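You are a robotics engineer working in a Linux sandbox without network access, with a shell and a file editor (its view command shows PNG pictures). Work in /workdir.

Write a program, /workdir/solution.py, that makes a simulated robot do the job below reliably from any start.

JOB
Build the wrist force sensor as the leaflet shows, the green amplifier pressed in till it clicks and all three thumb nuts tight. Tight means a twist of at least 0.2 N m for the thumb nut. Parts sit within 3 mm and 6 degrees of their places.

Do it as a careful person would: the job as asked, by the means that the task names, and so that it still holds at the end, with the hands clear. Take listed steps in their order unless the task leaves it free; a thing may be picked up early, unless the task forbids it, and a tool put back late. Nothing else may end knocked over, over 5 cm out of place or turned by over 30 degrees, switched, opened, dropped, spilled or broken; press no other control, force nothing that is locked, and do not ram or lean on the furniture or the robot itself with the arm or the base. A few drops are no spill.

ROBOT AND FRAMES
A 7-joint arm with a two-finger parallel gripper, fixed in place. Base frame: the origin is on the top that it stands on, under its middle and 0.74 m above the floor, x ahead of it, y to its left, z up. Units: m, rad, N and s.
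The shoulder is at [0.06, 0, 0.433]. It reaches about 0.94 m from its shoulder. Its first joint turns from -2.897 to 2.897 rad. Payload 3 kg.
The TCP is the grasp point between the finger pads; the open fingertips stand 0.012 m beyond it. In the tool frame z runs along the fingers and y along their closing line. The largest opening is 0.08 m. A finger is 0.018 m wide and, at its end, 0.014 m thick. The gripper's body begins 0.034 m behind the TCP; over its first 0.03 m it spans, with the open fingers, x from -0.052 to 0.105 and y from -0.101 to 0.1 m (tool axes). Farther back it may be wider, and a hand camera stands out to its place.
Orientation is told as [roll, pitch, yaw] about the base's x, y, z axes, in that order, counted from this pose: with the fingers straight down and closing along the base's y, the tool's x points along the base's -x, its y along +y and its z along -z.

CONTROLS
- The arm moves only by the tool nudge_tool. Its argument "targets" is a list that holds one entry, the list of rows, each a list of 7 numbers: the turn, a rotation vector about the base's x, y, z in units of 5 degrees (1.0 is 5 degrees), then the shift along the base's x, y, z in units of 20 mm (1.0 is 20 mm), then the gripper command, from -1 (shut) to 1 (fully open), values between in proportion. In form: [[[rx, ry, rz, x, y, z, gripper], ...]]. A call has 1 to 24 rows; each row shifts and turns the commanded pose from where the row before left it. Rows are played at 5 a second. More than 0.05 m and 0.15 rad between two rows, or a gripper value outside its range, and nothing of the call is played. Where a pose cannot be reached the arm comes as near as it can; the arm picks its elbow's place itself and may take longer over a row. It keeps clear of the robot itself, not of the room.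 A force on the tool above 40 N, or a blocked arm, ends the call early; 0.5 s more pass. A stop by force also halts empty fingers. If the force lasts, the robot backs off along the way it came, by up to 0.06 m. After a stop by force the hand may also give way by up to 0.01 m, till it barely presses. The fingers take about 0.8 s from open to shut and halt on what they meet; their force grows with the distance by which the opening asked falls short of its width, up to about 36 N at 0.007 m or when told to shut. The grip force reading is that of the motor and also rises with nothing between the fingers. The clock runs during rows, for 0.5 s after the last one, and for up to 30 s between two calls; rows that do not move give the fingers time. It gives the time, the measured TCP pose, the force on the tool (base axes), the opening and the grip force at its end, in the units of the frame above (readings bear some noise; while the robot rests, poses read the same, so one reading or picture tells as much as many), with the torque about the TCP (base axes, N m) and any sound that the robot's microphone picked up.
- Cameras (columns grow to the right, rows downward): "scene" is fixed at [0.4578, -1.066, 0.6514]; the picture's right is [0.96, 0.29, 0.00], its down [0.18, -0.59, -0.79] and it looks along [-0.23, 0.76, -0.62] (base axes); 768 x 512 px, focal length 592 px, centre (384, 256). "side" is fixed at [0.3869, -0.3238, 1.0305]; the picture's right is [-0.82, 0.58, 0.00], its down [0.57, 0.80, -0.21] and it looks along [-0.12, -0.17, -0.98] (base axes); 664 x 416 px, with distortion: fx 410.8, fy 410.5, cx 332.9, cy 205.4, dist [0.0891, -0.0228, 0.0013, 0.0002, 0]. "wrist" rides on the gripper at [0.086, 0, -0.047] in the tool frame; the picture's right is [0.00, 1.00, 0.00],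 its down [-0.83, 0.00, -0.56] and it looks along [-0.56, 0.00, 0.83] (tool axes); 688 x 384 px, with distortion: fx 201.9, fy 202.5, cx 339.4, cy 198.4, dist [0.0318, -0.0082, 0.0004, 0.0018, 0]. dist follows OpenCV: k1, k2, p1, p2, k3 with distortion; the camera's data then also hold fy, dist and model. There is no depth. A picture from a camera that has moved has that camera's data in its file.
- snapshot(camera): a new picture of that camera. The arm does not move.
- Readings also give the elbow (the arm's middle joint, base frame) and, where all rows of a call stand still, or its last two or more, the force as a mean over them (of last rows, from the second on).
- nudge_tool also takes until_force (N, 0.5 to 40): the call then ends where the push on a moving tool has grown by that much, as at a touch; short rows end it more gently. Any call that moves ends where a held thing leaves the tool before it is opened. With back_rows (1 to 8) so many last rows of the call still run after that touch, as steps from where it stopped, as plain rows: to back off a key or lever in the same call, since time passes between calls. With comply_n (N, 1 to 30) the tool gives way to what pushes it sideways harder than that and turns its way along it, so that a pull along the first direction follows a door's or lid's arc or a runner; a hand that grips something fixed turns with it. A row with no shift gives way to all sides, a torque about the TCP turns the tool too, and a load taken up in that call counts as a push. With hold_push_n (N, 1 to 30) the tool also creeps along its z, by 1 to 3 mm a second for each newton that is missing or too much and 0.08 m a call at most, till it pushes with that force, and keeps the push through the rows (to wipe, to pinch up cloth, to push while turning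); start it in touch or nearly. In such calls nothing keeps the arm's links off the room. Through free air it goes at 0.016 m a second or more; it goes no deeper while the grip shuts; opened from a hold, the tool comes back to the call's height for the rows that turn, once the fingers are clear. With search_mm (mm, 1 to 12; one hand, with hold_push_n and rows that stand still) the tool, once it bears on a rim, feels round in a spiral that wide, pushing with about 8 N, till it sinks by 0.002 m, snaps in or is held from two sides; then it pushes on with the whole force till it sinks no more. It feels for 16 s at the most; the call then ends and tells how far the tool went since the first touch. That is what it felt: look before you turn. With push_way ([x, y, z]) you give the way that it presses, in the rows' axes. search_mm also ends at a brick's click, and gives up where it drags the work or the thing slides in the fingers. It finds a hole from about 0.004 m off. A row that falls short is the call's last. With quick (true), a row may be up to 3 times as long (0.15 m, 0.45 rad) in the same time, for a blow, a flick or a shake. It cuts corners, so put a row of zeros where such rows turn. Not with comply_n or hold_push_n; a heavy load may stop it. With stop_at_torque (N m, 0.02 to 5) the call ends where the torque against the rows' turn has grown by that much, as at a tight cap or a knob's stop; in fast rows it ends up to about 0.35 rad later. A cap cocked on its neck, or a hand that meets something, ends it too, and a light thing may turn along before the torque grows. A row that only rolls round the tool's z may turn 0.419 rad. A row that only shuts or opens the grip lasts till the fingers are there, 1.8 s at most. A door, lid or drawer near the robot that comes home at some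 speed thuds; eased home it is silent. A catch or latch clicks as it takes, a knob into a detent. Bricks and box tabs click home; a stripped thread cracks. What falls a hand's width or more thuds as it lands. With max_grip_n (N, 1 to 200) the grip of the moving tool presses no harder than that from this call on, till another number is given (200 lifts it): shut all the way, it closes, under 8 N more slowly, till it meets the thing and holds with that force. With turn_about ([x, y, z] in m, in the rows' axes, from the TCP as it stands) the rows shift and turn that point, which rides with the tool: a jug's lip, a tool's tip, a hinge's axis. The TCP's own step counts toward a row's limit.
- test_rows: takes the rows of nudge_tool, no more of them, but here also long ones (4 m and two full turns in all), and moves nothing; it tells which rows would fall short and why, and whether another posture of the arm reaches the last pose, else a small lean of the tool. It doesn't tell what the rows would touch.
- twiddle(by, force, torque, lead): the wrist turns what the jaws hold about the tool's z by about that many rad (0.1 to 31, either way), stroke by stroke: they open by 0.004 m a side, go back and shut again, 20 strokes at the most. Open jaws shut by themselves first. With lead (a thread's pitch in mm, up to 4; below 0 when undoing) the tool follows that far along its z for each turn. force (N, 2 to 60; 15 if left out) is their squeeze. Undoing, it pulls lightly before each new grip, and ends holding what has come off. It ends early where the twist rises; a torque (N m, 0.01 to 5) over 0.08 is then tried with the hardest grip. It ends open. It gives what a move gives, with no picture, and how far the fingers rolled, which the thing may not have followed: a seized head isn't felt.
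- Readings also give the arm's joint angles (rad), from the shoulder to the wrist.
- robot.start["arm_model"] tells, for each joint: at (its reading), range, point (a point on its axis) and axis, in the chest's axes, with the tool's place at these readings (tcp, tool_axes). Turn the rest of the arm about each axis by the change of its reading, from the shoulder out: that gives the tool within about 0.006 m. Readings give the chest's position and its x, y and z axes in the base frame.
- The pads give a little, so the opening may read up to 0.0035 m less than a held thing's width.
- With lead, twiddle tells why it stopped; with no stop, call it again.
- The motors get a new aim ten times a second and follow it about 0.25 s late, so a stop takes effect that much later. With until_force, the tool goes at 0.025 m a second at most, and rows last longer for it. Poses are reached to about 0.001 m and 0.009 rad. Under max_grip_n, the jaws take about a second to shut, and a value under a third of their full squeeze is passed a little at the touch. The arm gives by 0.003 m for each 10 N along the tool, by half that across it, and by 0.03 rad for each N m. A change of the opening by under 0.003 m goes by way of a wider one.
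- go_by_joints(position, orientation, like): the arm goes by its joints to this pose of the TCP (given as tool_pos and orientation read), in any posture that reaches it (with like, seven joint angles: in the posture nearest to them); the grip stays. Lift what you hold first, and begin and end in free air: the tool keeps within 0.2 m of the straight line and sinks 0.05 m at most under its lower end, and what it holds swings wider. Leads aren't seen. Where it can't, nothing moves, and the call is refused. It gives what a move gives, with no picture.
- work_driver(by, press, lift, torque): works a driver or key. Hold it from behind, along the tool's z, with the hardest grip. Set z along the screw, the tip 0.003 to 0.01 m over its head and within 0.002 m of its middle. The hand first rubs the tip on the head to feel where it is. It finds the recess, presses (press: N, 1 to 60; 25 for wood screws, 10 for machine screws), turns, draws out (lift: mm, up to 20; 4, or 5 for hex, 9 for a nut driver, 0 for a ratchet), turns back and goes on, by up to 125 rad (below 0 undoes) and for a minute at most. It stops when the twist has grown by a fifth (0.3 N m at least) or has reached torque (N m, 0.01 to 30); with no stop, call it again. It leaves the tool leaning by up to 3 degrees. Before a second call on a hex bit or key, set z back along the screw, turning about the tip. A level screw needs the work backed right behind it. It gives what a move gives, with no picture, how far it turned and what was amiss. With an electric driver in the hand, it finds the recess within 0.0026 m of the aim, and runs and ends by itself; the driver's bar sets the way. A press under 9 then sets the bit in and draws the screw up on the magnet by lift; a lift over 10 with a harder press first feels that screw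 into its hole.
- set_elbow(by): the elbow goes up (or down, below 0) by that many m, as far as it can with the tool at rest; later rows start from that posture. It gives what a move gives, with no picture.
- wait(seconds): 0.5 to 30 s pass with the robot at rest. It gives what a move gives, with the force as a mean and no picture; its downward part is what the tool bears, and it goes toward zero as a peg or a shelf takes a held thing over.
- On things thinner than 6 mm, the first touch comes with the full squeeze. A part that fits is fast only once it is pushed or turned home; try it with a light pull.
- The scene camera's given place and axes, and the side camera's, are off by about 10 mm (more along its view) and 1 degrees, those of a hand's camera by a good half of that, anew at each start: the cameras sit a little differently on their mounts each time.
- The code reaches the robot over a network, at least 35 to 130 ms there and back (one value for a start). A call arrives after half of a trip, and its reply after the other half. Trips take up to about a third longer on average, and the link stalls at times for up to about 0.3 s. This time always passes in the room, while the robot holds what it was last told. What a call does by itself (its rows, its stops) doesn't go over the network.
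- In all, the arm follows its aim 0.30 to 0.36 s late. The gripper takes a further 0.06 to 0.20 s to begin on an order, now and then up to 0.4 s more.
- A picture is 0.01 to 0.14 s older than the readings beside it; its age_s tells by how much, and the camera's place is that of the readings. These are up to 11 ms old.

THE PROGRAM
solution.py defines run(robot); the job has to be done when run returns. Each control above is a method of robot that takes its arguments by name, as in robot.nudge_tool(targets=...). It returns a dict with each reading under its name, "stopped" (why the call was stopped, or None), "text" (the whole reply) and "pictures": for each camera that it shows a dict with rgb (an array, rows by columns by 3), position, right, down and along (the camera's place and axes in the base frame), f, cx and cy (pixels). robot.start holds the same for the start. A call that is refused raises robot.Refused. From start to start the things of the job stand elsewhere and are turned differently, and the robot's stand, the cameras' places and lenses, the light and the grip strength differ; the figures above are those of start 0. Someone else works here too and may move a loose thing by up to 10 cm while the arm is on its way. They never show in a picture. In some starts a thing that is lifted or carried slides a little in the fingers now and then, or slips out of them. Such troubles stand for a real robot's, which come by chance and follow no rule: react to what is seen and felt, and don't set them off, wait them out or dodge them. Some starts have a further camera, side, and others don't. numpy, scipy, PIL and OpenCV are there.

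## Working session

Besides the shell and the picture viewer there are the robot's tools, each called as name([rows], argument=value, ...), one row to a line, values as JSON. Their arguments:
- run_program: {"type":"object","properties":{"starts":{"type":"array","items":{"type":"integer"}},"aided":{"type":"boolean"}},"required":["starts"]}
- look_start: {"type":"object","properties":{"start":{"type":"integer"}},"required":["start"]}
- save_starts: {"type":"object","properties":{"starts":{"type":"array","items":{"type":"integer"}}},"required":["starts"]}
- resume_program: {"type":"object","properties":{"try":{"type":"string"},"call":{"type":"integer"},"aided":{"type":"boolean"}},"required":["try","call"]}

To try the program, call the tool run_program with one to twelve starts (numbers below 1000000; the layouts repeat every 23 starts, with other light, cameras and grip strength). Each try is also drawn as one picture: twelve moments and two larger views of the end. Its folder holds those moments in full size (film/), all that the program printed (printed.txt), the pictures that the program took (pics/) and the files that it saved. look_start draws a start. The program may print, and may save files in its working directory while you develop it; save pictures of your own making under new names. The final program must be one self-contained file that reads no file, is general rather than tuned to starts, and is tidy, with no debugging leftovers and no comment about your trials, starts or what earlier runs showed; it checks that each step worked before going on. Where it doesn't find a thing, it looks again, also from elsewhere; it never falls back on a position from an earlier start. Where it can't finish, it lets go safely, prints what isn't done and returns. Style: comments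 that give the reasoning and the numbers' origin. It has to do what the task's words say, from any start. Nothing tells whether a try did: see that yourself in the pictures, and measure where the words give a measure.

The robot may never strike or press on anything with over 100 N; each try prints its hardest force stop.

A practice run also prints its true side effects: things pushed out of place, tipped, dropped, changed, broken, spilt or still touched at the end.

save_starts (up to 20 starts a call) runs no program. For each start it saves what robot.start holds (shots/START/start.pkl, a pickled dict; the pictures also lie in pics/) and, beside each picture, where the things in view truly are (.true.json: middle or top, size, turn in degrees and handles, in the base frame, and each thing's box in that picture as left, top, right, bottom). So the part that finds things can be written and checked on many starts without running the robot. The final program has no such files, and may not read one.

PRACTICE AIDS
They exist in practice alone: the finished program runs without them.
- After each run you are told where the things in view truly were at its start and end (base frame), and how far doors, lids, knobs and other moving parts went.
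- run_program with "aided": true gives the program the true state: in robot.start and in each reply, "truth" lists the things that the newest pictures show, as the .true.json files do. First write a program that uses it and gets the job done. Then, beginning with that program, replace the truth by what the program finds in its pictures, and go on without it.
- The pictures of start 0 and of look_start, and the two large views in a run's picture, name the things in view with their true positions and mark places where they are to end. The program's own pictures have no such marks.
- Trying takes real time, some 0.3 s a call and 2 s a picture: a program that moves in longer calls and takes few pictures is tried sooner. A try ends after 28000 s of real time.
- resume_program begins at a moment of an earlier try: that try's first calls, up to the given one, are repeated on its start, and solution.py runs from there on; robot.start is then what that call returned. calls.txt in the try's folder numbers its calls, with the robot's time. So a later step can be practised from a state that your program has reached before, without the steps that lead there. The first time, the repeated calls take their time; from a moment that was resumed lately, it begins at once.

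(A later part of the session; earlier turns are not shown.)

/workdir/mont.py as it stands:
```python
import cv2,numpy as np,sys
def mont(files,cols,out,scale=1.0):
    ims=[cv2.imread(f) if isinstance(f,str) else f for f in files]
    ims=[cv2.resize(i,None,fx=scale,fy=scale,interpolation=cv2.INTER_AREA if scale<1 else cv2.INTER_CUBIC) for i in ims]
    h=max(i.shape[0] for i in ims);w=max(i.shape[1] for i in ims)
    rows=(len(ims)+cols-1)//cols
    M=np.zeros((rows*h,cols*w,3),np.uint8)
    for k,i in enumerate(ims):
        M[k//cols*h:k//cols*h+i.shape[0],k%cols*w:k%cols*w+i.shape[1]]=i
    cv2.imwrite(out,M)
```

```bash
cd /workdir && cat dev.py inject.py && cat src/50_bench.py
```

```text
# ---- DEV
import pickle as _pk, time as _time
_T0 = _time.time()
_OUT = open('out.txt', 'w')
def P(*x): print(*x, file=_OUT, flush=True)
_STD = ('time','tool_pos','orientation','ft_force','torque','gripper_width','finger_force','joint angles','elbow','chest position','chest axes',"joints allow a turn about the tool's z of",'stops so far','mean force')
class _Rec:
    def __init__(s, robot): s._r = robot; s.start = robot.start; s.Refused = robot.Refused; s.log = []; s.f = open('calls.pkl', 'wb'); _pk.dump(robot.start, s.f); s.n = 0
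    def __getattr__(s, name):
        fn = getattr(s._r, name)
        def call(**kw):
            s.n += 1
            try: r = fn(**kw)
            except s.Refused as e:
                P(' #%d' % s.n, name, 'REFUSED', e); _pk.dump((name, kw, e.args), s.f); raise
            _pk.dump((name, kw, r), s.f); s.f.flush()
            if name == 'snapshot': s.last_snap = r
            if r.get('time', 0) > CAPTIME: raise RuntimeError('dev time cap')
            if 'tool_pos' in r:
                ex = [l for l in r['text'].split('\n') if l.split(':')[0] not in _STD and 'changed by as much' not in l]
                P(' #%d' % s.n, name[:5], r['time'], '(%d)' % (_time.time() - _T0), np.round(np.array(r['tool_pos']) * 1000, 1).tolist(), np.round(np.degrees(r['orientation']), 1).tolist(), 'F', r.get('mean force', r['ft_force']), 'w', round(r['gripper_width'] * 1000, 1), 'q', np.round(r['joint angles'], 1).tolist(), 'STOP' if r['stopped'] else '', *ex)
            elif name != 'snapshot': P(' #%d' % s.n, name, r['text'])
            else: P(' #%d' % s.n, 'snap', kw['camera'])
            return r
        return call

NAMES={'amplifier module':AMPLIFIER,'load cell':CELL,'load cap':CAP,'housing ring':RING,'tool plate':PLATE,'preload bush':BUSH,'thumb nut':NUT}
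def things(r):
    T=r.get('truth') or []
    return T['things'] if isinstance(T,dict) else T
def truth_of(B, part):
    c=[t for t in things(B.robot.last_snap) if NAMES.get(t['name']) is part.kind]
    if c:
        t=min(c,key=lambda t:np.linalg.norm(np.array(t['centre'])-part.middle)); P('RES truth',t['centre'],'tilt',t['tilt'],'yaw',t['yaw'],'found',np.round(part.middle,4),round(part.tilt/DEG))
def twist_check(B):
    if (NUT,2) not in B.bench.fitted or not TWISTCHECK: return
    a=B.arm
    for n in range(3):
        seat=B.bench.seat(NUT,n); ax=attitude(polar(seat.xy)[1]+1); tcp=point(seat.xy,NUT_HOME+NUT.grip+TIP); up=point(tcp,TRAVEL_Z)
        a.open(0.034); B.travel(up,ax,a.kinematics.posture((up,tcp),ax)); a.move(tcp,step=0.005,until_force=TOUCH); a.grip(FIRM); out=[]
        for _ in range(12):
            a.roll(0.02,0.02); out.append(a.reading['torque'][2])
            if abs(a.reading['torque'][2])>0.36: break
        P('RES static twist',n,out); a.open(0.034); a.rise(TRAVEL_Z)
TWISTCHECK=True
CAPTIME=1900

STARTS=__STARTS__
INJECT=__INJECT__
def start_no(robot):
    for i,p in STARTS.items():
        if np.abs(np.array(robot.start['tool_pos'])-p).max()<0.0006: return i
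class DevBuilder(Builder):
    def setup(s, seed, styles):
        s.rng=np.random.default_rng(seed); s.styles=styles; s.todo=None
    def install(s, kind, number):
        s.todo=s.rng.choice(s.styles)
        if kind in LARGE and s.todo=='tumble': s.todo='low'
        P('RES ---- step',kind.name,number,s.todo)
        Builder.install(s,kind,number)
    def drop(s):
        a=s.arm; a.holding=None; a.jaw=float(np.clip((a.width+0.012)/0.04-1,-1,1)); a.pause(); a.jaw=-1.0; a.pause(); raise Dropped
    def insert(s, seat):
        a=s.arm; todo,s.todo=s.todo,None
        if todo=='offset':
            d=s.rng.uniform(1.5,3.2)*MM*np.r_[heading(s.rng.uniform(0,7)),0]; P('RES inject offset',d*1000); s.held=Part(s.held.kind,s.held.middle+d,s.held.axes)
        if todo in ('low','sensor','tumble'):
            s.lift()
            for yaw in sorted(hand_yaws(seat, s.held), key=lambda yaw: abs(wrap(yaw - yaw_and_lean(a.aim_axes)[0]))):
                way=low_way(s.bench,a,s.held,seat.middle-attitude(yaw)@s.held.middle,attitude(yaw))
                if way: break
            if way:
                n=len(way)-int(s.rng.integers(0,4)) if todo=='sensor' else int(s.rng.integers(1,max(2,len(way)-5)))
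                a.follow(way[:n],step=0.026)
                if todo=='tumble':
                    a.rise(0.1); a.move(a.aim,attitude(yaw_and_lean(a.aim_axes)[0],s.rng.choice([-50,50,60])*DEG))
                s.drop()
        return Builder.insert(s,seat)
def dev_builder(robot):
    i=start_no(robot); P('RES start',i)
    if i not in INJECT: return Builder(robot)
    b=DevBuilder(robot); b.setup(i+INJECT.get('seed',0),INJECT[i]); return b


# ---------------------------------------------------------------- what stands where

STAND = np.array([[-0.2, -0.135, 0.0], [0.147, 0.2, 0.1]])   # corners of the stand that carries the robot
KEEP_OFF = 15 * MM     # the arm's controller holds the gripper's body this far from it
MAP_CELL, MAP_HALF = 8 * MM, 0.64
TALLEST = 0.3          # nothing on the bench is as tall, not even the leaflet
SLOPE = 1.4            # the leaflet leans back by 0.19 m over its 0.265 m


def block(*corners):
    """Points about 8 mm apart on the edges of a hand's piece, from its (x, y, z) corners in mm."""
    return np.concatenate([np.linspace(a, b, int(np.linalg.norm(np.subtract(a, b)) / 8) + 2)
                           for a, b in zip(corners, corners[1:] + corners[:1])]) * MM


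def slab(x0, x1, half, z):
    return block((x0, -half, z), (x1, -half, z), (x1, half, z), (x0, half, z))


# The hand in the tool's axes, from the robot's data and from pictures of it.
HAND_BODY = np.concatenate([slab(-15, 15, 101, -34), slab(-5, 5, 101, -34), slab(-19, 19, 101, -50),
                            slab(-25, 25, 101, -72), slab(-30, 30, 101, -92), slab(-52, -34, 17, -43),
                            slab(-52, -34, 17, -64), slab(-52, -34, 17, -85), slab(-55, 55, 60, -130)])
HAND_CAMERA = np.concatenate([block((72, y, -47), (90, y, -37), (105, y, -55), (85, y, -75), (40, y, -100))
                              for y in (-14, 0, 14)])


def finger_points(opening):
    """The fingers are 14 mm thick at their ends and 26 mm at the hand."""
    gap = opening / MM / 2
    finger = np.concatenate([block((-9, gap, z), (9, gap, z), (9, gap + thick, z), (-9, gap + thick, z))
                             for z, thick in ((12, 14), (2, 15), (-10, 19), (-22, 24))])
    return np.concatenate([finger, finger * (1, -1, 1)])


def hand_points(opening):
    return np.concatenate([HAND_BODY, HAND_CAMERA, finger_points(opening)])


def stand_distance(points):
    """From the robot's stand; in plan if the points have no height."""
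    low, high = STAND[:, :points.shape[-1]]
    return np.linalg.norm(np.maximum(np.maximum(low - points, points - high), 0), axis=-1)


def depth_in(region):
    """How far each cell of the map lies inside this region."""
    return cv2.distanceTransform(region.astype(np.uint8), cv2.DIST_L2, 5) * MAP_CELL


class Bench:
    """The sensor as far as it is built, the loose parts, and a map of how high anything else may be."""

    def __init__(self, centre, yaw):
        self.centre, self.yaw = centre, yaw
        self.fitted = []   # kind and number of each part in the sensor
        self.parts = []
        self.failed = []   # grasps that have not worked
        self.grid = level_grid(centre, MAP_HALF, MAP_CELL, 0)
        self.dark = np.zeros(self.grid.shape[:2], bool)
        self.heights = np.full(self.grid.shape[:2], TALLEST, np.float32)
        self.bare = self.clutter = None

    def seat(self, kind, number):
        """A part as it sits in the sensor. The number tells which pocket or stud."""
        yaw = self.yaw + THIRDS[number] + 60 * DEG * (kind in (CELL, CAP))
        radius = {CELL: POCKET_CIRCLE, CAP: POCKET_CIRCLE, BUSH: STUD_CIRCLE, NUT: STUD_CIRCLE}.get(kind, 0)
        foot = NUT_HOME if kind is NUT and (kind, number) in self.fitted else kind.seat
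        return standing(kind, self.centre + radius * heading(yaw), yaw, foot)

    @property
    def deck(self):
        """The lowest level at which a part can lie in the sensor."""
        return BUSH.seat if (PLATE, 0) in self.fitted else CELL.seat

    def short_of(self, kind):
        """Whether fewer parts of this kind are known than the sensor takes."""
        return sum(part.kind is kind for part in self.known()) < sum(other is kind for other, _ in STEPS)

    def known(self):
        return [self.seat(*place) for place in self.fitted] + self.parts

    def tubes(self, skip=None):
        """The flange and the parts as upright tubes: place, inner and outer radius, top."""
        flange = [(self.centre, 0, *size) for size in ((RIM_R, RIM_Z), (DISC_R, DISC_Z), (1.5 * SOCKET_HALF, SOCKET_Z))]
        studs = [(self.centre + STUD_CIRCLE * heading(self.yaw + turn), 0, STUD_R, STUD_Z) for turn in THIRDS]
        return flange + studs + [tube for part in self.known() if part is not skip for tube in part.tubes]

    def outline(self, view):
        """The edges that show on top of the sensor, as far as it is built."""
        covered = (PLATE, 0) in self.fitted
        shown = [self.seat(kind, number) for kind, number in self.fitted[self.fitted.index((PLATE, 0)) if covered else 0:]]
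        edges = [outline_of(part.kind, view, part.xy, part.yaw, 0, part.foot) for part in shown]
        if (RING, 0) not in self.fitted:
            edges.append(flange_outline(view, self.centre, self.yaw))
        return np.concatenate(edges)

    def better_place(self, views):
        """The flange's centre and yaw by these views, or None unless they fit clearly better than the old ones."""
        def shape(values, view):
            moved = copy(self)
            moved.centre, moved.yaw = values[:2], values[2]
            return moved.outline(view)

        old = np.r_[self.centre, self.yaw]
        share = fit(views, shape, old, [0.01 * MM, 0.01 * MM, 0.01 * DEG], (2,))[1]
        new, better = max((fit(views, shape, old, [4 * MM, 4 * MM, 2 * DEG], reaches)
                           for reaches in ((3, 2), (14, 8, 4, 2))), key=lambda result: result[1])
        P('RES recentre', len(views), np.round((new - old) * (1000, 1000, 1 / DEG), 2), round(share, 2), round(better, 2))  #DEV
        return (new[:2], new[2]) if better > max(0.35, share + 0.1) else None

    def hidden(self, view):
        """The pixels of the hand, and those of the sensor as it will be when it is built."""
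        hidden = np.zeros(view.bench.shape, np.uint8)
        hidden[int(view.finger_row):] = 1
        shape = silhouette(view, self.centre, (RIM_R, 0), (RIM_R, RIM_Z), (DISC_R, NUT_HOME + NUT.height))
        return cv2.fillConvexPoly(hidden, shape.astype(np.int32), 1) > 0

    def forget_gone(self, view):
        """Strikes the parts off the list where this view shows the bare bench."""
        bare = cv2.erode((view.bench & ~self.hidden(view)).astype(np.uint8), np.ones((3, 3)))
        self.parts = [part for part in self.parts if view.sample(bare, part.points).mean() < 0.75]

    def notice(self, view):
        """Brings the list of parts up to date with this view."""
        self.forget_gone(view)
        for new in find_parts(view, self.hidden(view)):
            # No two parts stand within 20 mm of each other, and some kinds come only once.
            same = [old for old in self.parts if apart(old.xy, new.xy) < 0.02 and old.kind is not RING is not new.kind
                    or old.kind is new.kind and old.kind in (AMPLIFIER, *LARGE)]
            if all(new.detail > 0.8 * old.detail or apart(old.xy, new.xy) > 0.02 for old in same):
                self.parts = [part for part in self.parts if part not in same] + [new]

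    def map_clutter(self, views):
        """Wherever a ray runs on to the bare bench, nothing stands as high as that ray."""
        for view in views:
            shown = np.arange(len(view.bench))[:, None] < view.finger_row
            self.dark |= view.sample(((view.warm < -0.12) | (view.bright < -0.6)) & shown, self.grid) > 0.5
            for z in (0.0, 0.03, 0.05, 0.07, 0.1, 0.14, 0.2):
                self.heights[(view.sample(view.bench & shown, self.grid + z * UP) > 0.9) & (self.heights > z)] = z
        # The kit's own parts, and what they hide, are accounted for one by one.
        for xy, radius in [(self.centre, RIM_R)] + [(part.xy, part.kind.radius) for part in self.parts]:
            self.heights[self.distance(xy) < max(radius + 10 * MM, 35 * MM)] = 0
        self.bare = cv2.morphologyEx((self.heights == 0).astype(np.uint8), cv2.MORPH_OPEN, np.ones((5, 5)))
        top = max(cv2.findContours(self.bare, cv2.RETR_EXTERNAL, cv2.CHAIN_APPROX_SIMPLE)[0], key=cv2.contourArea)
        top = cv2.erode(cv2.fillConvexPoly(np.zeros_like(self.bare), cv2.convexHull(top), 1), np.ones((3, 3)))
        # Beyond the bench's edge, dark is the floor; and the robot's stand is known.
        free = self.dark & (top == 0) | (stand_distance(self.grid[..., :2]) < 20 * MM)
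        clutter = cv2.morphologyEx(np.where(free, 0, self.heights), cv2.MORPH_OPEN, np.ones((3, 3)))
        clutter = cv2.GaussianBlur(cv2.dilate(clutter, np.ones((3, 3))), (0, 0), 1)
        # What no ray passes over is the leaflet or lies behind it, and rises from its foot no more steeply.
        self.clutter = np.minimum(clutter, 0.02 + SLOPE * depth_in(clutter > 0.02))

    def distance(self, xy):
        return np.linalg.norm(self.grid[..., :2] - xy, axis=2)

    def clutter_at(self, points):
        return read_pixels(self.clutter, (points[..., :2] - self.grid[0, 0, :2]) / MAP_CELL)

    def intrusion(self, points):
        """The share of these points that lie where something unknown may stand."""
        return np.clip((self.clutter_at(points) - points[:, 2]) / 0.02, 0, 1).mean()

    def ceiling(self, a, b):
        """The tallest unknown thing that the hand, 0.11 m in radius, may pass on its way round the shoulder."""
        way = arc(SHOULDER, gate(a), gate(b), 0.03)
        return float(self.clutter[np.any([self.distance(xy) < 0.12 for xy in way], axis=0)].max(initial=0))

    def clearance(self, points, skip=None):
        """The least distance from these points to the sensor and to the loose parts."""
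        least = 1.0
        for xy, inner, outer, top in self.tubes(skip):
            if apart(xy, points[0]) < 0.3:
                radius = np.hypot(*(points[:, :2] - xy).T)
                aside = np.maximum(radius - outer, inner - radius)
                least = min(least, np.hypot(aside.clip(0), (points[:, 2] - top).clip(0)).min())
        return least

    def lift_needed(self, points, margin):
        """How far each set of points has to rise to pass over everything by the margin.

        Someone may have moved a part unseen, so the tallest one, the ring, is reckoned with everywhere.
        """
        top = np.maximum(self.clutter_at(points), RING.height)
        top[stand_distance(points[..., :2]) < KEEP_OFF + 2 * MM] = STAND[1, 2] + KEEP_OFF
        for xy, _, outer, height in self.tubes():
            if height > RING.height:
                top = np.maximum(top, height * (np.linalg.norm(points[..., :2] - xy, axis=-1) < outer + margin))
        return (top + margin - points[..., 2]).max(-1)

    def free_spots(self, kind, near):
        """Places on the bare bench within easy reach, the roomiest and nearest first."""
        room = depth_in(self.bare)
        for xy, _, outer, _ in self.tubes():
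            room = np.minimum(room, self.distance(xy) - outer)
        reach = self.distance(SHOULDER)
        # To take the part again, the hand's body has to fit in beside the sensor and other tall things.
        headroom = np.minimum(self.distance(self.centre) - RIM_R, depth_in(self.clutter < 0.05)) - 0.06
        score = np.minimum(np.minimum(room - kind.radius, headroom), 0.06) - 0.1 * self.distance(near)
        score[(room < kind.radius + 15 * MM) | (reach < GATE + 0.02) | (reach > 0.66)] = -1
        while score.max() > -1:
            xy = self.grid.reshape(-1, 3)[score.argmax(), :2]
            score[self.distance(xy) < 0.05] = -1
            yield xy
```

```bash
cd /workdir && cat src/40_find.py src/45_stray.py
```

```text
# ---------------------------------------------------------------- finding the parts

def silhouette(view, xy, *rings):
    """The picture's outline of a round thing, given as (radius, z) rings."""
    edges = np.concatenate([circle(xy, *ring)[::2, :3] for ring in rings])
    return cv2.convexHull(view.project(edges).astype(np.float32))


def top_face(kind, xy):
    """Points on a part's top that show its colour."""
    return circle(xy, {RING: RING_WALL, PLATE: 28 * MM}.get(kind, 0.7 * kind.radius), kind.height)[:, :3]


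def centroid(polygon):
    moments = cv2.moments(polygon)
    return np.array([moments["m10"], moments["m01"]]) / max(moments["m00"], 1e-9)


def colour_masks(view):
    """The pixels of each colour of part. The limits lie midway between that colour and the bench's."""
    black = (view.bright < -1.0) & (view.green < 0.05) | (view.bright < -0.5) & (view.green < -0.06)
    return {"green": (view.green > 0.17) & (view.warm < 0.1),
            "metal": (view.green < -0.07) & ((view.bright > -0.5) | (view.warm > 0.3)),
            "yellow": (view.warm > 0.6) & (view.green > -0.15),
            "blue": view.warm < -0.5,
            "black": black & (abs(view.warm) < 0.25)}


def match_blob(view, mask, blob, kind):
    """The part of this kind whose silhouette the blob is, or None."""
    rings = [(kind.radius, 0), (kind.radius, kind.height)]
    if kind is CELL:   # its foot is lost in the shade, and its pin stands out
        rings = [(kind.radius, 7 * MM), rings[1], (2.5 * MM, PIN_Z)]
    pixel = centroid(blob)
    xy = seen = view.ground(pixel, kind.height / 2)
    for _ in range(2):   # perspective shifts a large silhouette's centroid off its middle
        if xy is None or polar(xy)[0] > 0.9:
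            return None
        shape = silhouette(view, xy, *rings)
        back = view.ground(centroid(shape), kind.height / 2)
        xy = None if back is None else xy + seen - back
    common = cv2.intersectConvexConvex(shape, blob)[0]
    if xy is None or common < 0.65 * (cv2.contourArea(shape) + cv2.contourArea(blob) - common):
        return None
    rim = shape[:, 0] - pixel
    size = np.linalg.norm(rim, axis=1, keepdims=True)
    top = top_face(kind, xy)
    # Pictures on the leaflet have the same colours, but no bench round them.
    if read_pixels(view.bench, pixel + rim * (1.2 + 3 / size)).mean() < 0.55 or view.sample(mask, top).mean() < 0.8:
        return None
    if kind in (CAP, BUSH):   # both are yellow, but only a bush has a dark hole on top
        hole = view.sample(view.bright, circle(xy, 2 * MM, kind.height)[:, :3]).min()
        if (hole < np.median(view.sample(view.bright, top)) - 0.45) != (kind is BUSH):
            return None
    return Part(kind, point(xy, kind.height / 2), np.eye(3), size.min() / kind.radius)


def find_parts(view, hidden):
    """The loose parts that stand wholly in view, outside the hidden pixels."""
    parts = []
    border = cv2.dilate(hidden.astype(np.uint8), np.ones((3, 3)))
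    for colour, mask in colour_masks(view).items():
        kinds = [kind for kind in KINDS if kind.colour == colour]
        mask = cv2.morphologyEx((mask & ~hidden).astype(np.uint8), cv2.MORPH_CLOSE, np.ones((3, 3)))
        for contour in cv2.findContours(mask, cv2.RETR_LIST, cv2.CHAIN_APPROX_NONE)[0]:
            whole = view.inside(contour[:, 0]).all() and not border[contour[:, 0, 1], contour[:, 0, 0]].any()
            if whole and cv2.contourArea(contour, oriented=True) < -8:
                corners = contour + np.array([[-0.4, 0], [0.4, 0], [0, -0.4], [0, 0.4]])   # pixels have a width
                blob = cv2.convexHull(corners.reshape(-1, 2).astype(np.float32))
                parts += filter(None, (match_blob(view, mask.astype(np.float32), blob, kind) for kind in kinds))
    return parts


def outline_of(kind, view, xy, yaw, swell, foot=0.0):
    """The edges that show well in any light. Blur makes a thing look larger or smaller by the swell."""
    top = foot + kind.height
    if kind is AMPLIFIER:   # its top, and the chip on it
        return np.concatenate([square(xy, 9.9 * MM + swell, top, yaw), square(xy, 4.6 * MM, top, yaw, BRIGHT_OUTSIDE)])
    if kind is CELL:
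        return circle(xy, kind.radius + swell, top)
    outline = [far_arc(view, xy, kind.radius + swell, top)]
    if kind is BUSH:
        outline.append(circle(xy, BORE_R, top, BRIGHT_OUTSIDE)[::2])
    if kind is RING:
        inner = far_arc(view, xy, 2 * RING_WALL - kind.radius - swell, top)
        outline.append(circle(xy, 2 * RING_WALL - kind.radius - swell, top, ANY, inner[:, 3] + np.pi))
    if kind is PLATE:
        outline += [circle(xy + STUD_CIRCLE * heading(yaw + turn), BORE_R, top, BRIGHT_OUTSIDE)[::3] for turn in THIRDS]
        outline.append(circle(xy, 3.7 * MM, foot + BOSS_Z, BRIGHT_OUTSIDE)[::3])
    return np.concatenate(outline)


def measure(view, part):
    """The standing part as its edges in a close view place it, or None if it is not there."""
    kind, xy = part.kind, part.xy

    def suits(yaw):
        if kind is AMPLIFIER:   # a square reaches farthest at its corners
            corners = circle(xy, 11.5 * MM, kind.height, ANY, yaw + np.arange(45, 360, 90) * DEG)
            return view.sample(view.green, corners[:, :3]).sum()
        holes = [circle(xy + STUD_CIRCLE * heading(yaw + turn), 3 * MM, kind.height) for turn in THIRDS]
        return -view.sample(view.bright, np.concatenate(holes)[:, :3]).sum()

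    yaw = max(np.arange(0, 120, 2) * DEG, key=suits) if kind in (AMPLIFIER, PLATE) else 0.0
    values, share = fit([view], lambda v, view: outline_of(kind, view, v[:2], v[2], v[3]),
                        [*xy, yaw, 0], [5 * MM, 5 * MM, 0.3, 0.3 * MM], (5, 3, 2))
    return standing(kind, values[:2], values[2]) if share > 0.55 else None


def plate_in_hand(view, held, tcp, axes):
    """The held plate, given in the tool's frame, with the turn about its own axis that this view shows."""
    def outline(values, view):
        turned = Part(PLATE, held.middle, held.axes @ spun(values[3]))
        plate = turned.moved(np.r_[values[0], 0, values[1]], Rotation.from_euler("y", values[2]).as_matrix())
        plate, top = plate.moved(tcp, axes), PLATE.height / 2
        front = bearing((0, 0), plate.axes.T @ (view.place - plate.middle))
        edges = [circle((0, 0), PLATE.radius, top, ANY, front + side * np.linspace(25, 100, 14) * DEG) for side in (1, -1)]
        edges += [circle(STUD_CIRCLE * heading(turn), BORE_R, top, BRIGHT_OUTSIDE)[::2] for turn in shown]
        edges = np.concatenate(edges + [circle((0, 0), 3.7 * MM, BOSS_Z - top, BRIGHT_OUTSIDE)[::3]])
        return np.c_[plate.middle + edges[:, :3] @ plate.axes.T, edges[:, 3] + plate.yaw, edges[:, 4]]

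    shown = [turn for turn in THIRDS if held.axes[0, :2] @ heading(turn) > -0.2]   # the holes on the camera's side
    values, share = fit([view], outline, np.zeros(4), [2 * MM, 2 * MM, 3 * DEG, 6 * DEG], (12, 6, 3, 2))
    P('RES in hand', np.round(values[:2] * 1000, 1), np.round(values[2:] / DEG, 1), round(share, 2))  #DEV
    return Part(PLATE, held.middle, held.axes @ spun(values[3])) if share > 0.5 else held


# ---------------------------------------------------------------- parts that lie anyhow

def outline_pixels(view, part):
    return cv2.convexHull(view.project(part.points).astype(np.float32))[:, 0]


class Evidence:
    """What some views say of a part of one colour that is none of the known ones.

    Each view has four layers. The first two are above zero where the picture suits the part's plain surface
    and its markings, the third is the strength of edges, and the last is one. All are zero where the hand or
    a known part of that colour shows.
    """

    def __init__(self, views, kind, known):
        self.views, self.layers = views, []
        for view in views:
            plain = colour_masks(view)[kind.colour]
            marked = (view.bright < -0.3) & ~plain
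            if kind is AMPLIFIER:   # its chip is small enough to take on some green from round it
                marked = (view.bright < -0.3) & (view.green < 0.3)
            if kind is CELL:   # much else is of metal, but nothing else is red, so the band counts double
                marked = (view.warm > 0.3) & (view.green < -0.25)
            plain = plain & ~marked if kind is CELL else plain
            slope = np.sqrt(sum(cv2.Sobel(view.even, -1, *way) ** 2 for way in ((0, 1), (1, 0))).mean(2)) / 8
            layers = np.dstack([2.0 * plain + marked * (kind is CELL) - 1, (2.0 * marked - 1) * (1 + (kind is CELL)),
                                slope / (slope + 10), np.ones_like(slope)]).astype(np.float32)
            free = np.ones(plain.shape, np.uint8)
            free[int(view.finger_row):] = 0
            for part in known:
                if part.kind.colour == kind.colour:
                    cv2.fillConvexPoly(free, np.rint(outline_pixels(view, part)).astype(np.int32), 0)
            self.layers.append(layers * cv2.erode(free, np.ones((3, 3)))[..., None])

    def weigh(self, kind, middles, axes):
        """For each pose: the area that suits the part less that which does not, the area seen, and its edges' strength."""
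        def turned(vectors):
            return vectors @ axes.transpose(0, 2, 1)

        (places, normals, marks), (edges, before, after) = skin(kind), rims(kind)
        places, edges = turned(places) + middles[:, None], turned(edges) + middles[:, None]
        normals, before, after = turned(normals), turned(before), turned(after)
        suits = seen = strength = length = 1e-9
        for view, layers in zip(self.views, self.layers):
            rays, values = view.place - places, view.sample(layers, places)
            area = (normals * rays).sum(2).clip(0) / np.linalg.norm(rays, axis=2) ** 3
            suits += (area * np.where(marks, values[..., 1], values[..., 0])).sum(1)
            seen += (area * values[..., 3]).sum(1)
            rays, values = view.place - edges, view.sample(layers, edges)
            facing = ((before * rays).sum(2) > 0) | ((after * rays).sum(2) > 0)
            strength += (facing * values[..., 2]).sum(1)
            length += (facing * values[..., 3]).sum(1)
        return suits, seen, strength / length

    def likeness(self, part):
        """1 where the part shows just so; less where it does not, or where its colour goes on all round it."""
        suits, seen, _ = self.weigh(part.kind, part.middle[None], part.axes[None])
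        return float(suits[0] / seen[0]) if seen[0] > 1e-3 else -1.0

    def halo(self, part):
        """How much of the part's colour lies round it as well, as round a patch of something larger."""
        around = []
        for view, layers in zip(self.views, self.layers):
            rim = outline_pixels(view, part)
            outward = rim - rim.mean(0)
            size = np.linalg.norm(outward, axis=1, keepdims=True) + 1e-6
            around.append(read_pixels(layers, rim + outward * (0.2 + 3 / size)))
        around = np.concatenate(around)
        return around[:, 0].clip(0).sum() / max(1, around[:, 3].sum())

    def spots(self, kind, centre, reach, bench):
        """The likeliest middles round centre: where all views show the part's colour, on the bench or the sensor."""
        cell = (6 if kind in LARGE else 3) * MM
        radius = np.linalg.norm(level_grid((0, 0), 2 * np.ceil(kind.radius / cell) * cell, cell, 0), axis=2) / kind.radius
        body, around = (radius < 1) & (radius > 0.8 * (kind is RING)), (radius > 1.4) & (radius < 2)
        grids = np.array([level_grid(centre, reach, cell, z) for z in kind.height / 2 + np.arange(0, 90, 10) * MM])
        shown = sum(view.sample(layers[..., :1 + (kind is CELL)].clip(0).sum(2), grids)
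                    for view, layers in zip(self.views, self.layers))
        score = np.array([cv2.filter2D(level, -1, body / body.sum() - around / around.sum()) for level in shown])
        aside = np.linalg.norm(grids[..., :2] - bench.centre, axis=3)
        score[(aside > RIM_R) & (grids[..., 2] > grids[0, ..., 2]) | (aside < DISC_R) & (grids[..., 2] < bench.deck)] = 0
        spots = []
        while len(spots) < 4 and score.max() > 0.3:
            spots.append(grids.reshape(-1, 3)[score.argmax()])
            score[:, np.linalg.norm(grids[0, ..., :2] - spots[-1][:2], axis=2) < 2 * kind.radius] = 0
        return spots

    def best_pose(self, kind, spot, bench):
        """Tries many poses round the spot, then ever closer ones round the better of them. Gives merit and part.

        Things come to rest low, so height counts against a pose. A part and the same part upside down look
        much alike, so poses are also tried turned over.
        """
        random = np.random.default_rng(0)
        axes = Rotation.random(1500, random_state=random)
        if kind in LARGE:   # they do not fall far enough to end on edge
            axes = Rotation.from_rotvec(random.normal(0, 0.15, (300, 3)))
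        middles = spot + random.normal(0, 2 * MM, (len(axes), 3))
        usual = None
        for spread in np.geomspace(1, 0.06, 16):
            matrices = axes.as_matrix()
            depth = -(matrices[:, 2] @ rims(kind)[0].T).min(1)
            aside = np.linalg.norm(middles[:, :2] - bench.centre, axis=1)
            aloft = np.maximum(middles[:, 2], depth + bench.deck * (aside < DISC_R))
            middles[:, 2] = np.where(aside < RIM_R + 0.7 * kind.radius, aloft, depth)   # else it rests on the bench
            suits, seen, edges = self.weigh(kind, middles, matrices)
            usual = usual or np.median(seen)
            merit = suits / usual + 2 * edges - 0.5 * depth / kind.radius
            order = np.argsort(-merit)
            best = Part(kind, middles[order[0]], matrices[order[0]])
            parents = np.repeat(order[:max(4, int(50 * spread))], int(250 / max(4, 50 * spread)))
            change = random.normal(0, spread, (len(parents), 6)) * (np.arange(len(parents)) > 0)[:, None]
            over = (random.random(len(parents)) < 0.2) & change.any(1) & (kind not in LARGE)
            axes = (Rotation.from_rotvec(change[:, 3:] * 3 * MM / kind.radius) * axes[parents]
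                    * Rotation.from_euler("x", over * np.pi))
            middles = middles[parents] + change[:, :3] * 2.5 * MM
        return suits[order[0]] * edges[order[0]], best


def locate(views, kind, centre, reach, bench):
    """A part of this kind round the centre that is none of the known ones, however it lies, or None."""
    evidence = Evidence(views, kind, bench.known())
    rivals = (CAP, BUSH) if kind in (CAP, BUSH) else (kind,)
    parts = [max((evidence.best_pose(rival, spot, bench) for rival in rivals), key=lambda pose: pose[0])[1]
             for spot in evidence.spots(kind, centre, reach, bench)]
    # The real part scores 0.6 or more. Where some other thing stood from the start, a likeness must be better.
    scores = [(evidence.likeness(part) - evidence.halo(part) - 0.3 * bench.intrusion(part.points * (1, 1, 0)))
              * (part.kind is kind) for part in parts]
    P('RES locate', kind.name, [(p.kind.name[-4:], np.round(p.middle * 1000, 1).tolist(), round(p.tilt / DEG), round(float(s), 2)) for p, s in zip(parts, scores)])  #DEV
    if max(scores, default=0) < 0.4:
        return None
    part = parts[np.argmax(scores)]
    over = kind is BUSH and part.tilt > 90 * DEG   # a bush is the same either way up
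    return Part(kind, part.middle, part.axes * (1, -1, -1) if over else part.axes, np.inf)
```

```bash
cd /workdir && ls runs/020_start18 && grep -n "RES twist\|RES fitted thumb\|nut top\|static" runs/020_start18/out.txt && cat runs/020_start18/printed.txt | head -20
```

```text
calls.pkl
calls.txt
film
film.png
out.txt
pics
printed.txt
solution.py
535:RES twist stopped in row 21: the torque grew by the amount asked; the commanded pose is now the measured one [0.03, -0.02, -0.15]
541:RES nut top 0.0 [ 0.7 -0.2  1.4]
548:RES fitted thumb nut 0 790.4
638:RES twist None [-0.09, -0.13, 0.17]
646:RES twist None [-0.04, 0.05, 0.3]
652:RES nut top 0.4 [0.4 0.  1. ]
659:RES fitted thumb nut 1 968.7
741:RES twist None [0.09, 0.05, 0.12]
749:RES twist stopped in row 6: the torque grew by the amount asked; the commanded pose is now the measured one [-0.04, 0.02, -0.16]
755:RES nut top 0.2 [ 0.7 -0.1  0. ]
762:RES fitted thumb nut 2 1142.2
781:RES static twist 0 [0.09, 0.2, 0.19, 0.21, 0.16, 0.24, 0.23, 0.24, 0.22, 0.19, 0.21, 0.22]
800:RES static twist 1 [0.03, 0.01, 0.0, 0.04, 0.03, 0.03, 0.0, 0.01, 0.05, 0.0, 0.06, 0.04]
819:RES static twist 2 [0.21, 0.16, 0.15, 0.15, 0.06, 0.04, 0.02, 0.03, 0.08, 0.12, 0.17, 0.25]
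```

```bash
cd /workdir && cat lib.py | head -60; grep -n -i "twiddle" -r src_v1/*.py | head; ls runs | tr '\n' ' '
```

```text
import glob,pickle,json,time,sys
exec(''.join(open(f).read() for f in sorted(glob.glob('/workdir/src/*.py'))))
from mont import mont
P=print
def start(i): return pickle.load(open(f'/workdir/shots/{i}/start.pkl','rb'))
def calls(run):
    f=open(f'/workdir/runs/{run}/calls.pkl','rb'); out=[pickle.load(f)]
    while True:
        try: out.append(pickle.load(f))
        except (EOFError,pickle.UnpicklingError): return out
def bgr(v): return np.ascontiguousarray(v.rgb[:,:,::-1]).astype(np.uint8)
FLT={i:(0.235,-0.395) for i in range(23)}; FLT.update({2:(.395,.235),19:(.395,.235),18:(.345,.285),6:(.395,.185),4:(.355,-.285),9:(.355,-.285),21:(.355,-.285)})
def snaps(run):
    out=[]; last=None
    for c in calls(run)[1:]:
        if c[0]=='snapshot': out.append((c[2]['pictures'][c[1]['camera']],last,c[2].get('truth')))
        elif isinstance(c[2],dict) and 'tool_pos' in c[2]: last=c[2]
    return out
def mkview(p,last,mount):
    axes=Rotation.from_euler('xyz',last['orientation']).as_matrix()@FINGERS_DOWN
    return View(p,mount,np.array(last['tool_pos'])+axes@(11*MM,0,TIP+2*MM))
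def numbered(run):
    out={}; last=None
    for n,c in enumerate(calls(run)[1:],1):
        if c[0]=='snapshot': out[n]=(c[2]['pictures'][c[1]['camera']],last,c[2].get('truth'))
        elif isinstance(c[2],dict) and 'tool_pos' in c[2]: last=c[2]
    return out
def survey(run):
    views=[mkview(p,l,np.zeros(6)) for p,l,t in snaps(run)[:8]]
    c,yaw,m=calibrate(views,np.array(FLT[int(run.split('start')[1])%23]))
    b=Bench(c,yaw)
    for v in views: b.notice(v)
    b.map_clutter(views)
    return b,views,m
def crop(v,p,half=30,k=5,gain=1.6):
    u,w=v.project(np.array(p)).astype(int); im=cv2.copyMakeBorder(bgr(v),half*4,half*4,half*4,half*4,0)
    u,w=np.clip(u,-2*half,688+2*half),np.clip(w,-2*half,384+2*half)
    return cv2.resize(np.clip(im[w+3*half:w+5*half,u+3*half:u+5*half]*gain,0,255).astype(np.uint8),None,fx=k,fy=k,interpolation=cv2.INTER_CUBIC)
src_v1/70_build.py:153:                arm.call("twiddle", by=20.0, force=15, torque=0.35, lead=1.25)
src_v1/70_build.py:154:                P('RES twiddle', np.round((arm.at - seat) * 1000, 2), arm.reading['stopped'], arm.reading['text'].split('\n')[0])  #DEV
003_start1 004_start0 005_start0 006_start0 007_start0 008_start0 009_start19 010_start19 011_start8 012_start1 012_start14 012_start19 012_start21 012_start4 012_start6 013_start8 014_start31 015_start0 015_start1 015_start10 015_start11 015_start12 015_start13 015_start3 015_start4 015_start5 015_start7 015_start8 015_start9 016_start1 016_start10 016_start12 016_start3 016_start4 016_start5 016_start8 016_start9 017_start0 017_start1 017_start13 017_start14 017_start19 017_start3 017_start4 017_start9 018_start18 018_start2 018_start21 018_start22 019_start22 020_start14 020_start16 020_start18 020_start19 020_start21 020_start22 
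```

```bash
cd /workdir && sed -n '610,660p;782,800p' runs/020_start18/out.txt | cut -c1-330; grep -h -A1 "twidd" runs/0{08,10,11,12}*/out.txt | cut -c1-400 | head -40
```

```text
 #496 nudge 888.5 (1049) [308.5, 263.9, 92.5] [0.2, -0.1, -17.5] F [0.2, 1.6, 0.5] w 24.9 q [1.1, 0.5, -0.1, 2.7, 1.0, 0.0, 0.3] 
 #497 nudge 889.9 (1051) [308.5, 263.9, 92.5] [0.2, -0.1, -17.6] F [-0.07, 0.21, 0.0] w 30.8 q [1.1, 0.5, -0.1, 2.7, 1.0, 0.0, 0.3] 
 #498 nudge 892.2 (1053) [308.9, 263.7, 91.9] [0.1, -0.1, 159.6] F [-0.3, 0.0, 0.5] w 30.8 q [0.7, 0.4, -0.0, 2.7, -0.4, -0.0, -1.6] 
 #499 nudge 893.2 (1054) [309.0, 263.9, 92.0] [0.0, -0.2, 159.2] F [-0.3, 0.5, 0.0] w 30.8 q [0.7, 0.4, -0.0, 2.7, -0.4, -0.0, -1.6] 
 #500 nudge 895.0 (1059) [308.9, 263.7, 91.9] [0.0, -0.2, 159.2] F [0.12, -0.16, 0.18] w 25.2 q [0.7, 0.4, -0.0, 2.7, -0.4, -0.0, -1.6] 
 #501 nudge 897.4 (1068) [308.9, 264.0, 91.2] [0.1, 0.0, -19.8] F [-2.4, -1.3, 0.1] w 24.8 q [1.1, 0.5, -0.1, 2.7, 1.0, 0.0, 0.4] 
 #502 nudge 898.7 (1071) [309.3, 264.4, 92.4] [0.1, 0.0, -19.3] F [-0.5, -0.24, -0.76] w 30.9 q [1.1, 0.5, -0.1, 2.7, 1.0, 0.0, 0.4] 
 #503 nudge 901.1 (1072) [308.9, 264.6, 92.2] [0.1, 0.1, 160.5] F [0.5, 0.2, 0.6] w 30.9 q [0.8, 0.4, -0.0, 2.7, -0.4, -0.0, -1.7] 
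 #504 nudge 902.1 (1073) [308.3, 264.3, 90.9] [0.1, 0.0, 160.1] F [-0.2, -0.3, -0.6] w 30.9 q [0.8, 0.4, -0.0, 2.7, -0.3, -0.0, -1.7] 
 #505 nudge 903.9 (1078) [308.2, 264.2, 90.8] [0.1, 0.0, 160.1] F [0.04, -0.14, 0.13] w 24.9 q [0.8, 0.4, -0.0, 2.7, -0.4, -0.0, -1.7] 
 #506 nudge 906.3 (1089) [309.1, 263.7, 90.3] [0.0, 0.2, -22.6] F [-1.2, -2.1, 0.5] w 24.9 q [1.1, 0.5, -0.1, 2.6, 1.0, 0.1, 0.4] 
 #507 nudge 907.6 (1092) [309.6, 264.6, 91.6] [0.0, 0.2, -22.1] F [-0.36, -0.49, -0.89] w 30.7 q [1.1, 0.5, -0.1, 2.6, 1.0, 0.1, 0.4] 
 #508 nudge 910.0 (1093) [309.3, 264.2, 91.3] [0.1, 0.2, 158.0] F [-0.1, -0.5, -0.4] w 30.7 q [0.8, 0.4, -0.0, 2.7, -0.4, -0.0, -1.6] 
 #509 nudge 911.0 (1094) [309.2, 264.1, 89.9] [0.1, 0.2, 157.6] F [0.1, -0.7, -0.7] w 30.7 q [0.8, 0.4, -0.0, 2.7, -0.4, -0.0, -1.6] 
 #510 nudge 912.8 (1100) [309.0, 263.8, 90.0] [0.2, 0.2, 157.7] F [-0.95, -1.43, 0.78] w 25.0 q [0.8, 0.4, -0.0, 2.7, -0.4, -0.0, -1.6] 
 #511 nudge 915.3 (1111) [308.2, 264.1, 89.6] [0.0, 0.3, -19.2] F [-2.3, 0.6, -0.5] w 25.0 q [1.1, 0.5, -0.1, 2.7, 1.0, 0.0, 0.4] 
 #512 nudge 916.7 (1114) [309.6, 264.2, 90.7] [-0.1, -0.1, -19.2] F [-0.88, -0.07, -0.49] w 30.9 q [1.1, 0.5, -0.1, 2.7, 1.0, 0.0, 0.4] 
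 #513 nudge 919.2 (1116) [308.9, 264.4, 91.1] [0.2, 0.0, 160.0] F [0.1, -0.2, -0.1] w 30.9 q [0.8, 0.4, -0.0, 2.7, -0.4, -0.0, -1.7] 
 #514 nudge 920.2 (1117) [309.0, 264.6, 90.1] [0.2, 0.1, 159.8] F [-0.2, -0.1, -0.6] w 30.9 q [0.8, 0.4, -0.0, 2.7, -0.4, -0.0, -1.7] 
 #515 nudge 921.9 (1122) [308.5, 264.1, 89.9] [0.3, 0.0, 159.9] F [-1.12, -1.61, 0.58] w 25.0 q [0.8, 0.4, -0.0, 2.7, -0.4, -0.0, -1.7] 
 #516 nudge 925.2 (1136) [308.7, 263.8, 89.5] [-0.1, 0.0, -19.3] F [-0.1, -0.6, -3.4] w 25.0 q [1.1, 0.5, -0.1, 2.7, 1.0, 0.0, 0.4] 
 #517 nudge 927.5 (1139) [308.8, 263.9, 90.4] [-0.1, 0.0, -19.3] F [0.04, -0.09, -1.1] w 30.8 q [1.1, 0.5, -0.1, 2.7, 1.0, 0.1, 0.4] 
 #518 nudge 930.1 (1141) [308.7, 264.6, 89.7] [0.0, 0.1, 159.0] F [-0.3, -0.2, -0.3] w 30.8 q [0.8, 0.4, -0.0, 2.7, -0.3, -0.0, -1.7] 
 #519 nudge 931.0 (1142) [309.2, 264.1, 89.6] [0.0, 0.1, 159.0] F [0.3, 0.2, 0.1] w 30.8 q [0.8, 0.4, -0.0, 2.7, -0.3, -0.0, -1.7] 
 #520 nudge 932.8 (1147) [308.8, 263.8, 89.8] [0.1, 0.1, 159.0] F [-0.02, -0.15, 0.43] w 25.0 q [0.8, 0.4, -0.0, 2.7, -0.3, -0.0, -1.7] 
 #521 nudge 934.2 (1153) [308.5, 263.8, 89.6] [0.0, 0.0, 113.2] F [-0.1, 0.7, -0.8] w 24.6 q [0.8, 0.4, 0.0, 2.7, 0.0, -0.0, -1.2] STOP stopped in row 3: the torque grew by the amount asked; the commanded pose is now the measured one
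 #522 nudge 935.4 (1158) [308.5, 263.8, 89.6] [0.0, 0.0, 113.7] F [0.19, 0.33, 0.49] w 24.3 q [0.8, 0.4, 0.0, 2.7, 0.0, -0.0, -1.2] 
 #523 nudge 941.0 (1178) [308.4, 263.8, 89.5] [0.0, 0.0, 59.4] F [-3.2, 3.2, -0.4] w 24.3 q [0.9, 0.4, 0.0, 2.7, 0.4, -0.0, -0.6] 
RES twist None [-0.09, -0.13, 0.17]
 #524 nudge 943.4 (1184) [308.4, 263.9, 89.4] [0.0, 0.0, 59.3] F [-0.14, 0.14, 0.29] w 31.4 q [0.9, 0.4, 0.0, 2.7, 0.4, -0.0, -0.6] 
 #525 nudge 945.4 (1185) [308.8, 263.2, 90.0] [-0.1, 0.0, -174.9] F [0.3, -1.2, 0.7] w 31.4 q [0.7, 0.4, -0.0, 2.7, -0.7, -0.0, -1.9] 
 #526 nudge 946.4 (1186) [308.6, 263.5, 87.8] [-0.1, -0.1, -175.3] F [0.3, 0.1, -0.2] w 31.4 q [0.7, 0.5, -0.0, 2.7, -0.7, -0.0, -1.9] 
 #527 nudge 948.1 (1191) [308.5, 264.1, 88.1] [-0.1, -0.1, -175.3] F [-0.02, 0.64, 0.28] w 25.1 q [0.7, 0.5, -0.0, 2.7, -0.7, -0.0, -1.9] 
 #528 nudge 949.2 (1194) [308.6, 264.0, 87.6] [0.0, -0.1, 175.6] F [-1.3, 0.1, 0.3] w 25.6 q [0.7, 0.5, -0.0, 2.7, -0.6, -0.0, -1.8] STOP stopped in row 3: the torque grew by the amount asked; the commanded pose is now the measured one
 #529 nudge 950.3 (1199) [308.7, 264.0, 87.6] [0.0, -0.2, 176.0] F [-0.24, 0.15, 0.22] w 24.6 q [0.7, 0.5, -0.0, 2.7, -0.6, -0.0, -1.8] 
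 #530 nudge 956.3 (1221) [308.6, 263.9, 87.6] [-0.1, -0.1, 122.1] F [2.8, 1.7, 2.6] w 25.2 q [0.8, 0.4, -0.0, 2.7, -0.2, -0.1, -1.2] 
RES twist None [-0.04, 0.05, 0.3]
 #531 nudge 957.7 (1223) [308.0, 263.0, 86.4] [-0.1, -0.1, 121.5] F [0.23, 0.52, 0.73] w 31.9 q [0.8, 0.5, -0.0, 2.7, -0.2, -0.1, -1.2] 
 #532 nudge 959.3 (1224) [309.4, 262.7, 133.7] [-0.1, -0.1, 121.5] F [-0.8, 0.2, 0.6] w 31.9 q [0.7, 0.3, 0.1, 2.8, -0.2, 0.1, -1.2] 
 #533 nudge 960.9 (1225) [309.5, 262.8, 133.7] [-0.1, -0.1, 121.5] F [0.02, -0.12, 0.06] w 0.2 q [0.7, 0.3, 0.1, 2.8, -0.2, 0.1, -1.2] 
 #534 nudge 962.8 (1226) [308.9, 264.6, 105.5] [-0.1, -0.1, 121.5] F [1.0, -0.5, 0.0] w 0.2 q [0.8, 0.4, 0.0, 2.8, -0.2, 0.0, -1.1] 
 #535 nudge 965.0 (1229) [308.6, 263.9, 96.4] [-0.1, -0.1, 121.5] F [0.4, 0.0, 1.0] w 0.2 q [0.8, 0.4, -0.0, 2.8, -0.2, -0.0, -1.1] STOP
RES nut top 0.4 [0.4 0.  1. ]
 #536 nudge 966.2 (1231) [307.3, 264.0, 132.9] [-0.1, -0.1, 121.5] F [-0.1, -0.4, -0.5] w 0.2 q [0.7, 0.3, 0.1, 2.8, -0.2, 0.1, -1.1] 
 #537 nudge 967.6 (1232) [321.1, 323.1, 135.3] [0.0, 0.0, 121.5] F [-0.8, -0.2, 0.3] w 0.2 q [0.7, 0.3, 0.1, 2.6, -0.2, 0.2, -1.1] 
 #538 wait 968.7 (1233) [321.0, 322.9, 135.2] [-0.1, -0.1, 121.5] F [0.27, -0.07, -0.1] w 0.2 q [0.7, 0.3, 0.1, 2.6, -0.2, 0.2, -1.1] 
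 #539 snap wrist
RES shows thumb nut 0.53
RES recentre 1 [ 0.11 -0.43  0.08] 0.41 0.41
RES fitted thumb nut 1 968.7
RES plan thumb nut [254.  416.6   8. ] 0 [165.   0.] 0.036 0.4 [ 1.1  0.4  0.   2.5 -0.   0.2 -1.7]
 #650 nudge 1167.2 (1754) [344.6, 326.7, 84.1] [0.0, 0.3, 92.4] F [0.62, 0.51, -0.23] w 34.0 q [0.9, 0.5, -0.0, 2.5, 0.1, 0.1, -0.8] 
 #651 nudge 1168.6 (1755) [343.5, 328.6, 134.7] [0.0, 0.3, 92.4] F [0.2, 0.2, -0.1] w 34.0 q [0.9, 0.4, -0.0, 2.6, 0.1, 0.2, -0.8] 
 #652 nudge 1169.8 (1756) [343.6, 328.8, 134.6] [0.0, 0.3, 92.4] F [0.25, 0.14, 0.02] w 34.0 q [0.9, 0.4, -0.0, 2.6, 0.1, 0.2, -0.8] 
 #653 go_by 1171.1 (1757) [308.5, 264.2, 134.8] [0.1, -0.1, 104.1] F [0.6, 0.2, 0.1] w 34.0 q [0.8, 0.3, 0.0, 2.8, -0.0, 0.1, -1.0] 
 #654 nudge 1174.1 (1759) [307.6, 263.2, 84.2] [0.2, -0.1, 104.1] F [0.3, -0.2, 0.4] w 34.0 q [0.8, 0.5, 0.0, 2.7, -0.0, -0.1, -1.0] 
 #655 nudge 1175.5 (1765) [308.5, 263.4, 84.6] [0.1, -0.1, 104.0] F [1.93, 0.25, 0.77] w 24.4 q [0.8, 0.5, 0.0, 2.7, -0.0, -0.1, -1.0] 
 #656 nudge 1176.4 (1770) [308.5, 263.4, 84.6] [0.2, -0.1, 103.0] F [0.3, 0.8, 1.0] w 24.4 q [0.8, 0.5, 0.0, 2.7, -0.0, -0.1, -1.0] 
 #657 nudge 1177.4 (1775) [308.5, 263.4, 84.6] [0.2, 0.0, 101.8] F [-0.7, 1.1, -0.6] w 24.4 q [0.8, 0.5, 0.0, 2.7, -0.0, -0.1, -1.0] 
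 #658 nudge 1178.4 (1781) [308.5, 263.4, 84.6] [0.2, 0.0, 100.8] F [-2.7, 1.5, 1.9] w 24.4 q [0.8, 0.5, 0.0, 2.7, 0.0, -0.1, -0.9] 
 #659 nudge 1179.4 (1786) [308.4, 263.4, 84.6] [0.1, 0.0, 99.4] F [0.8, -1.0, 0.2] w 24.4 q [0.8, 0.5, 0.0, 2.7, 0.0, -0.1, -0.9] 
 #660 nudge 1180.3 (1791) [308.4, 263.4, 84.6] [0.1, 0.0, 98.4] F [1.9, -1.8, 0.1] w 24.4 q [0.8, 0.5, 0.0, 2.7, 0.0, -0.1, -0.9] 
 #661 nudge 1181.3 (1796) [308.4, 263.4, 84.6] [0.1, 0.1, 97.4] F [-0.7, -3.4, -0.2] w 24.4 q [0.8, 0.5, 0.0, 2.7, 0.0, -0.1, -0.9] 
 #662 nudge 1182.3 (1803) [308.4, 263.4, 84.6] [0.1, 0.1, 96.0] F [1.4, -1.2, 1.0] w 24.4 q [0.8, 0.5, 0.0, 2.7, 0.0, -0.1, -0.9] 
 #663 nudge 1183.3 (1809) [308.4, 263.4, 84.6] [0.1, 0.2, 94.9] F [0.2, -3.9, 0.2] w 24.4 q [0.8, 0.5, 0.0, 2.7, 0.1, -0.1, -0.9] 
 #664 nudge 1184.3 (1814) [308.4, 263.4, 84.6] [0.1, 0.3, 93.9] F [2.0, -6.0, 0.1] w 24.4 q [0.8, 0.5, 0.0, 2.7, 0.1, -0.1, -0.9] 
 #665 nudge 1185.3 (1819) [308.4, 263.4, 84.6] [0.1, 0.2, 92.7] F [-1.0, -3.5, 0.4] w 24.4 q [0.8, 0.5, 0.0, 2.7, 0.1, -0.1, -0.9] 
 #666 nudge 1186.2 (1825) [308.4, 263.4, 84.6] [0.1, 0.2, 91.7] F [-2.2, -2.9, -0.5] w 24.4 q [0.8, 0.5, 0.0, 2.7, 0.1, -0.1, -0.8] 
 #667 nudge 1187.2 (1830) [308.4, 263.4, 84.5] [0.1, 0.2, 90.2] F [0.7, -4.6, 0.7] w 24.4 q [0.8, 0.5, 0.0, 2.7, 0.1, -0.1, -0.8] 
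RES static twist 1 [0.03, 0.01, 0.0, 0.04, 0.03, 0.03, 0.0, 0.01, 0.05, 0.0, 0.06, 0.04]
```

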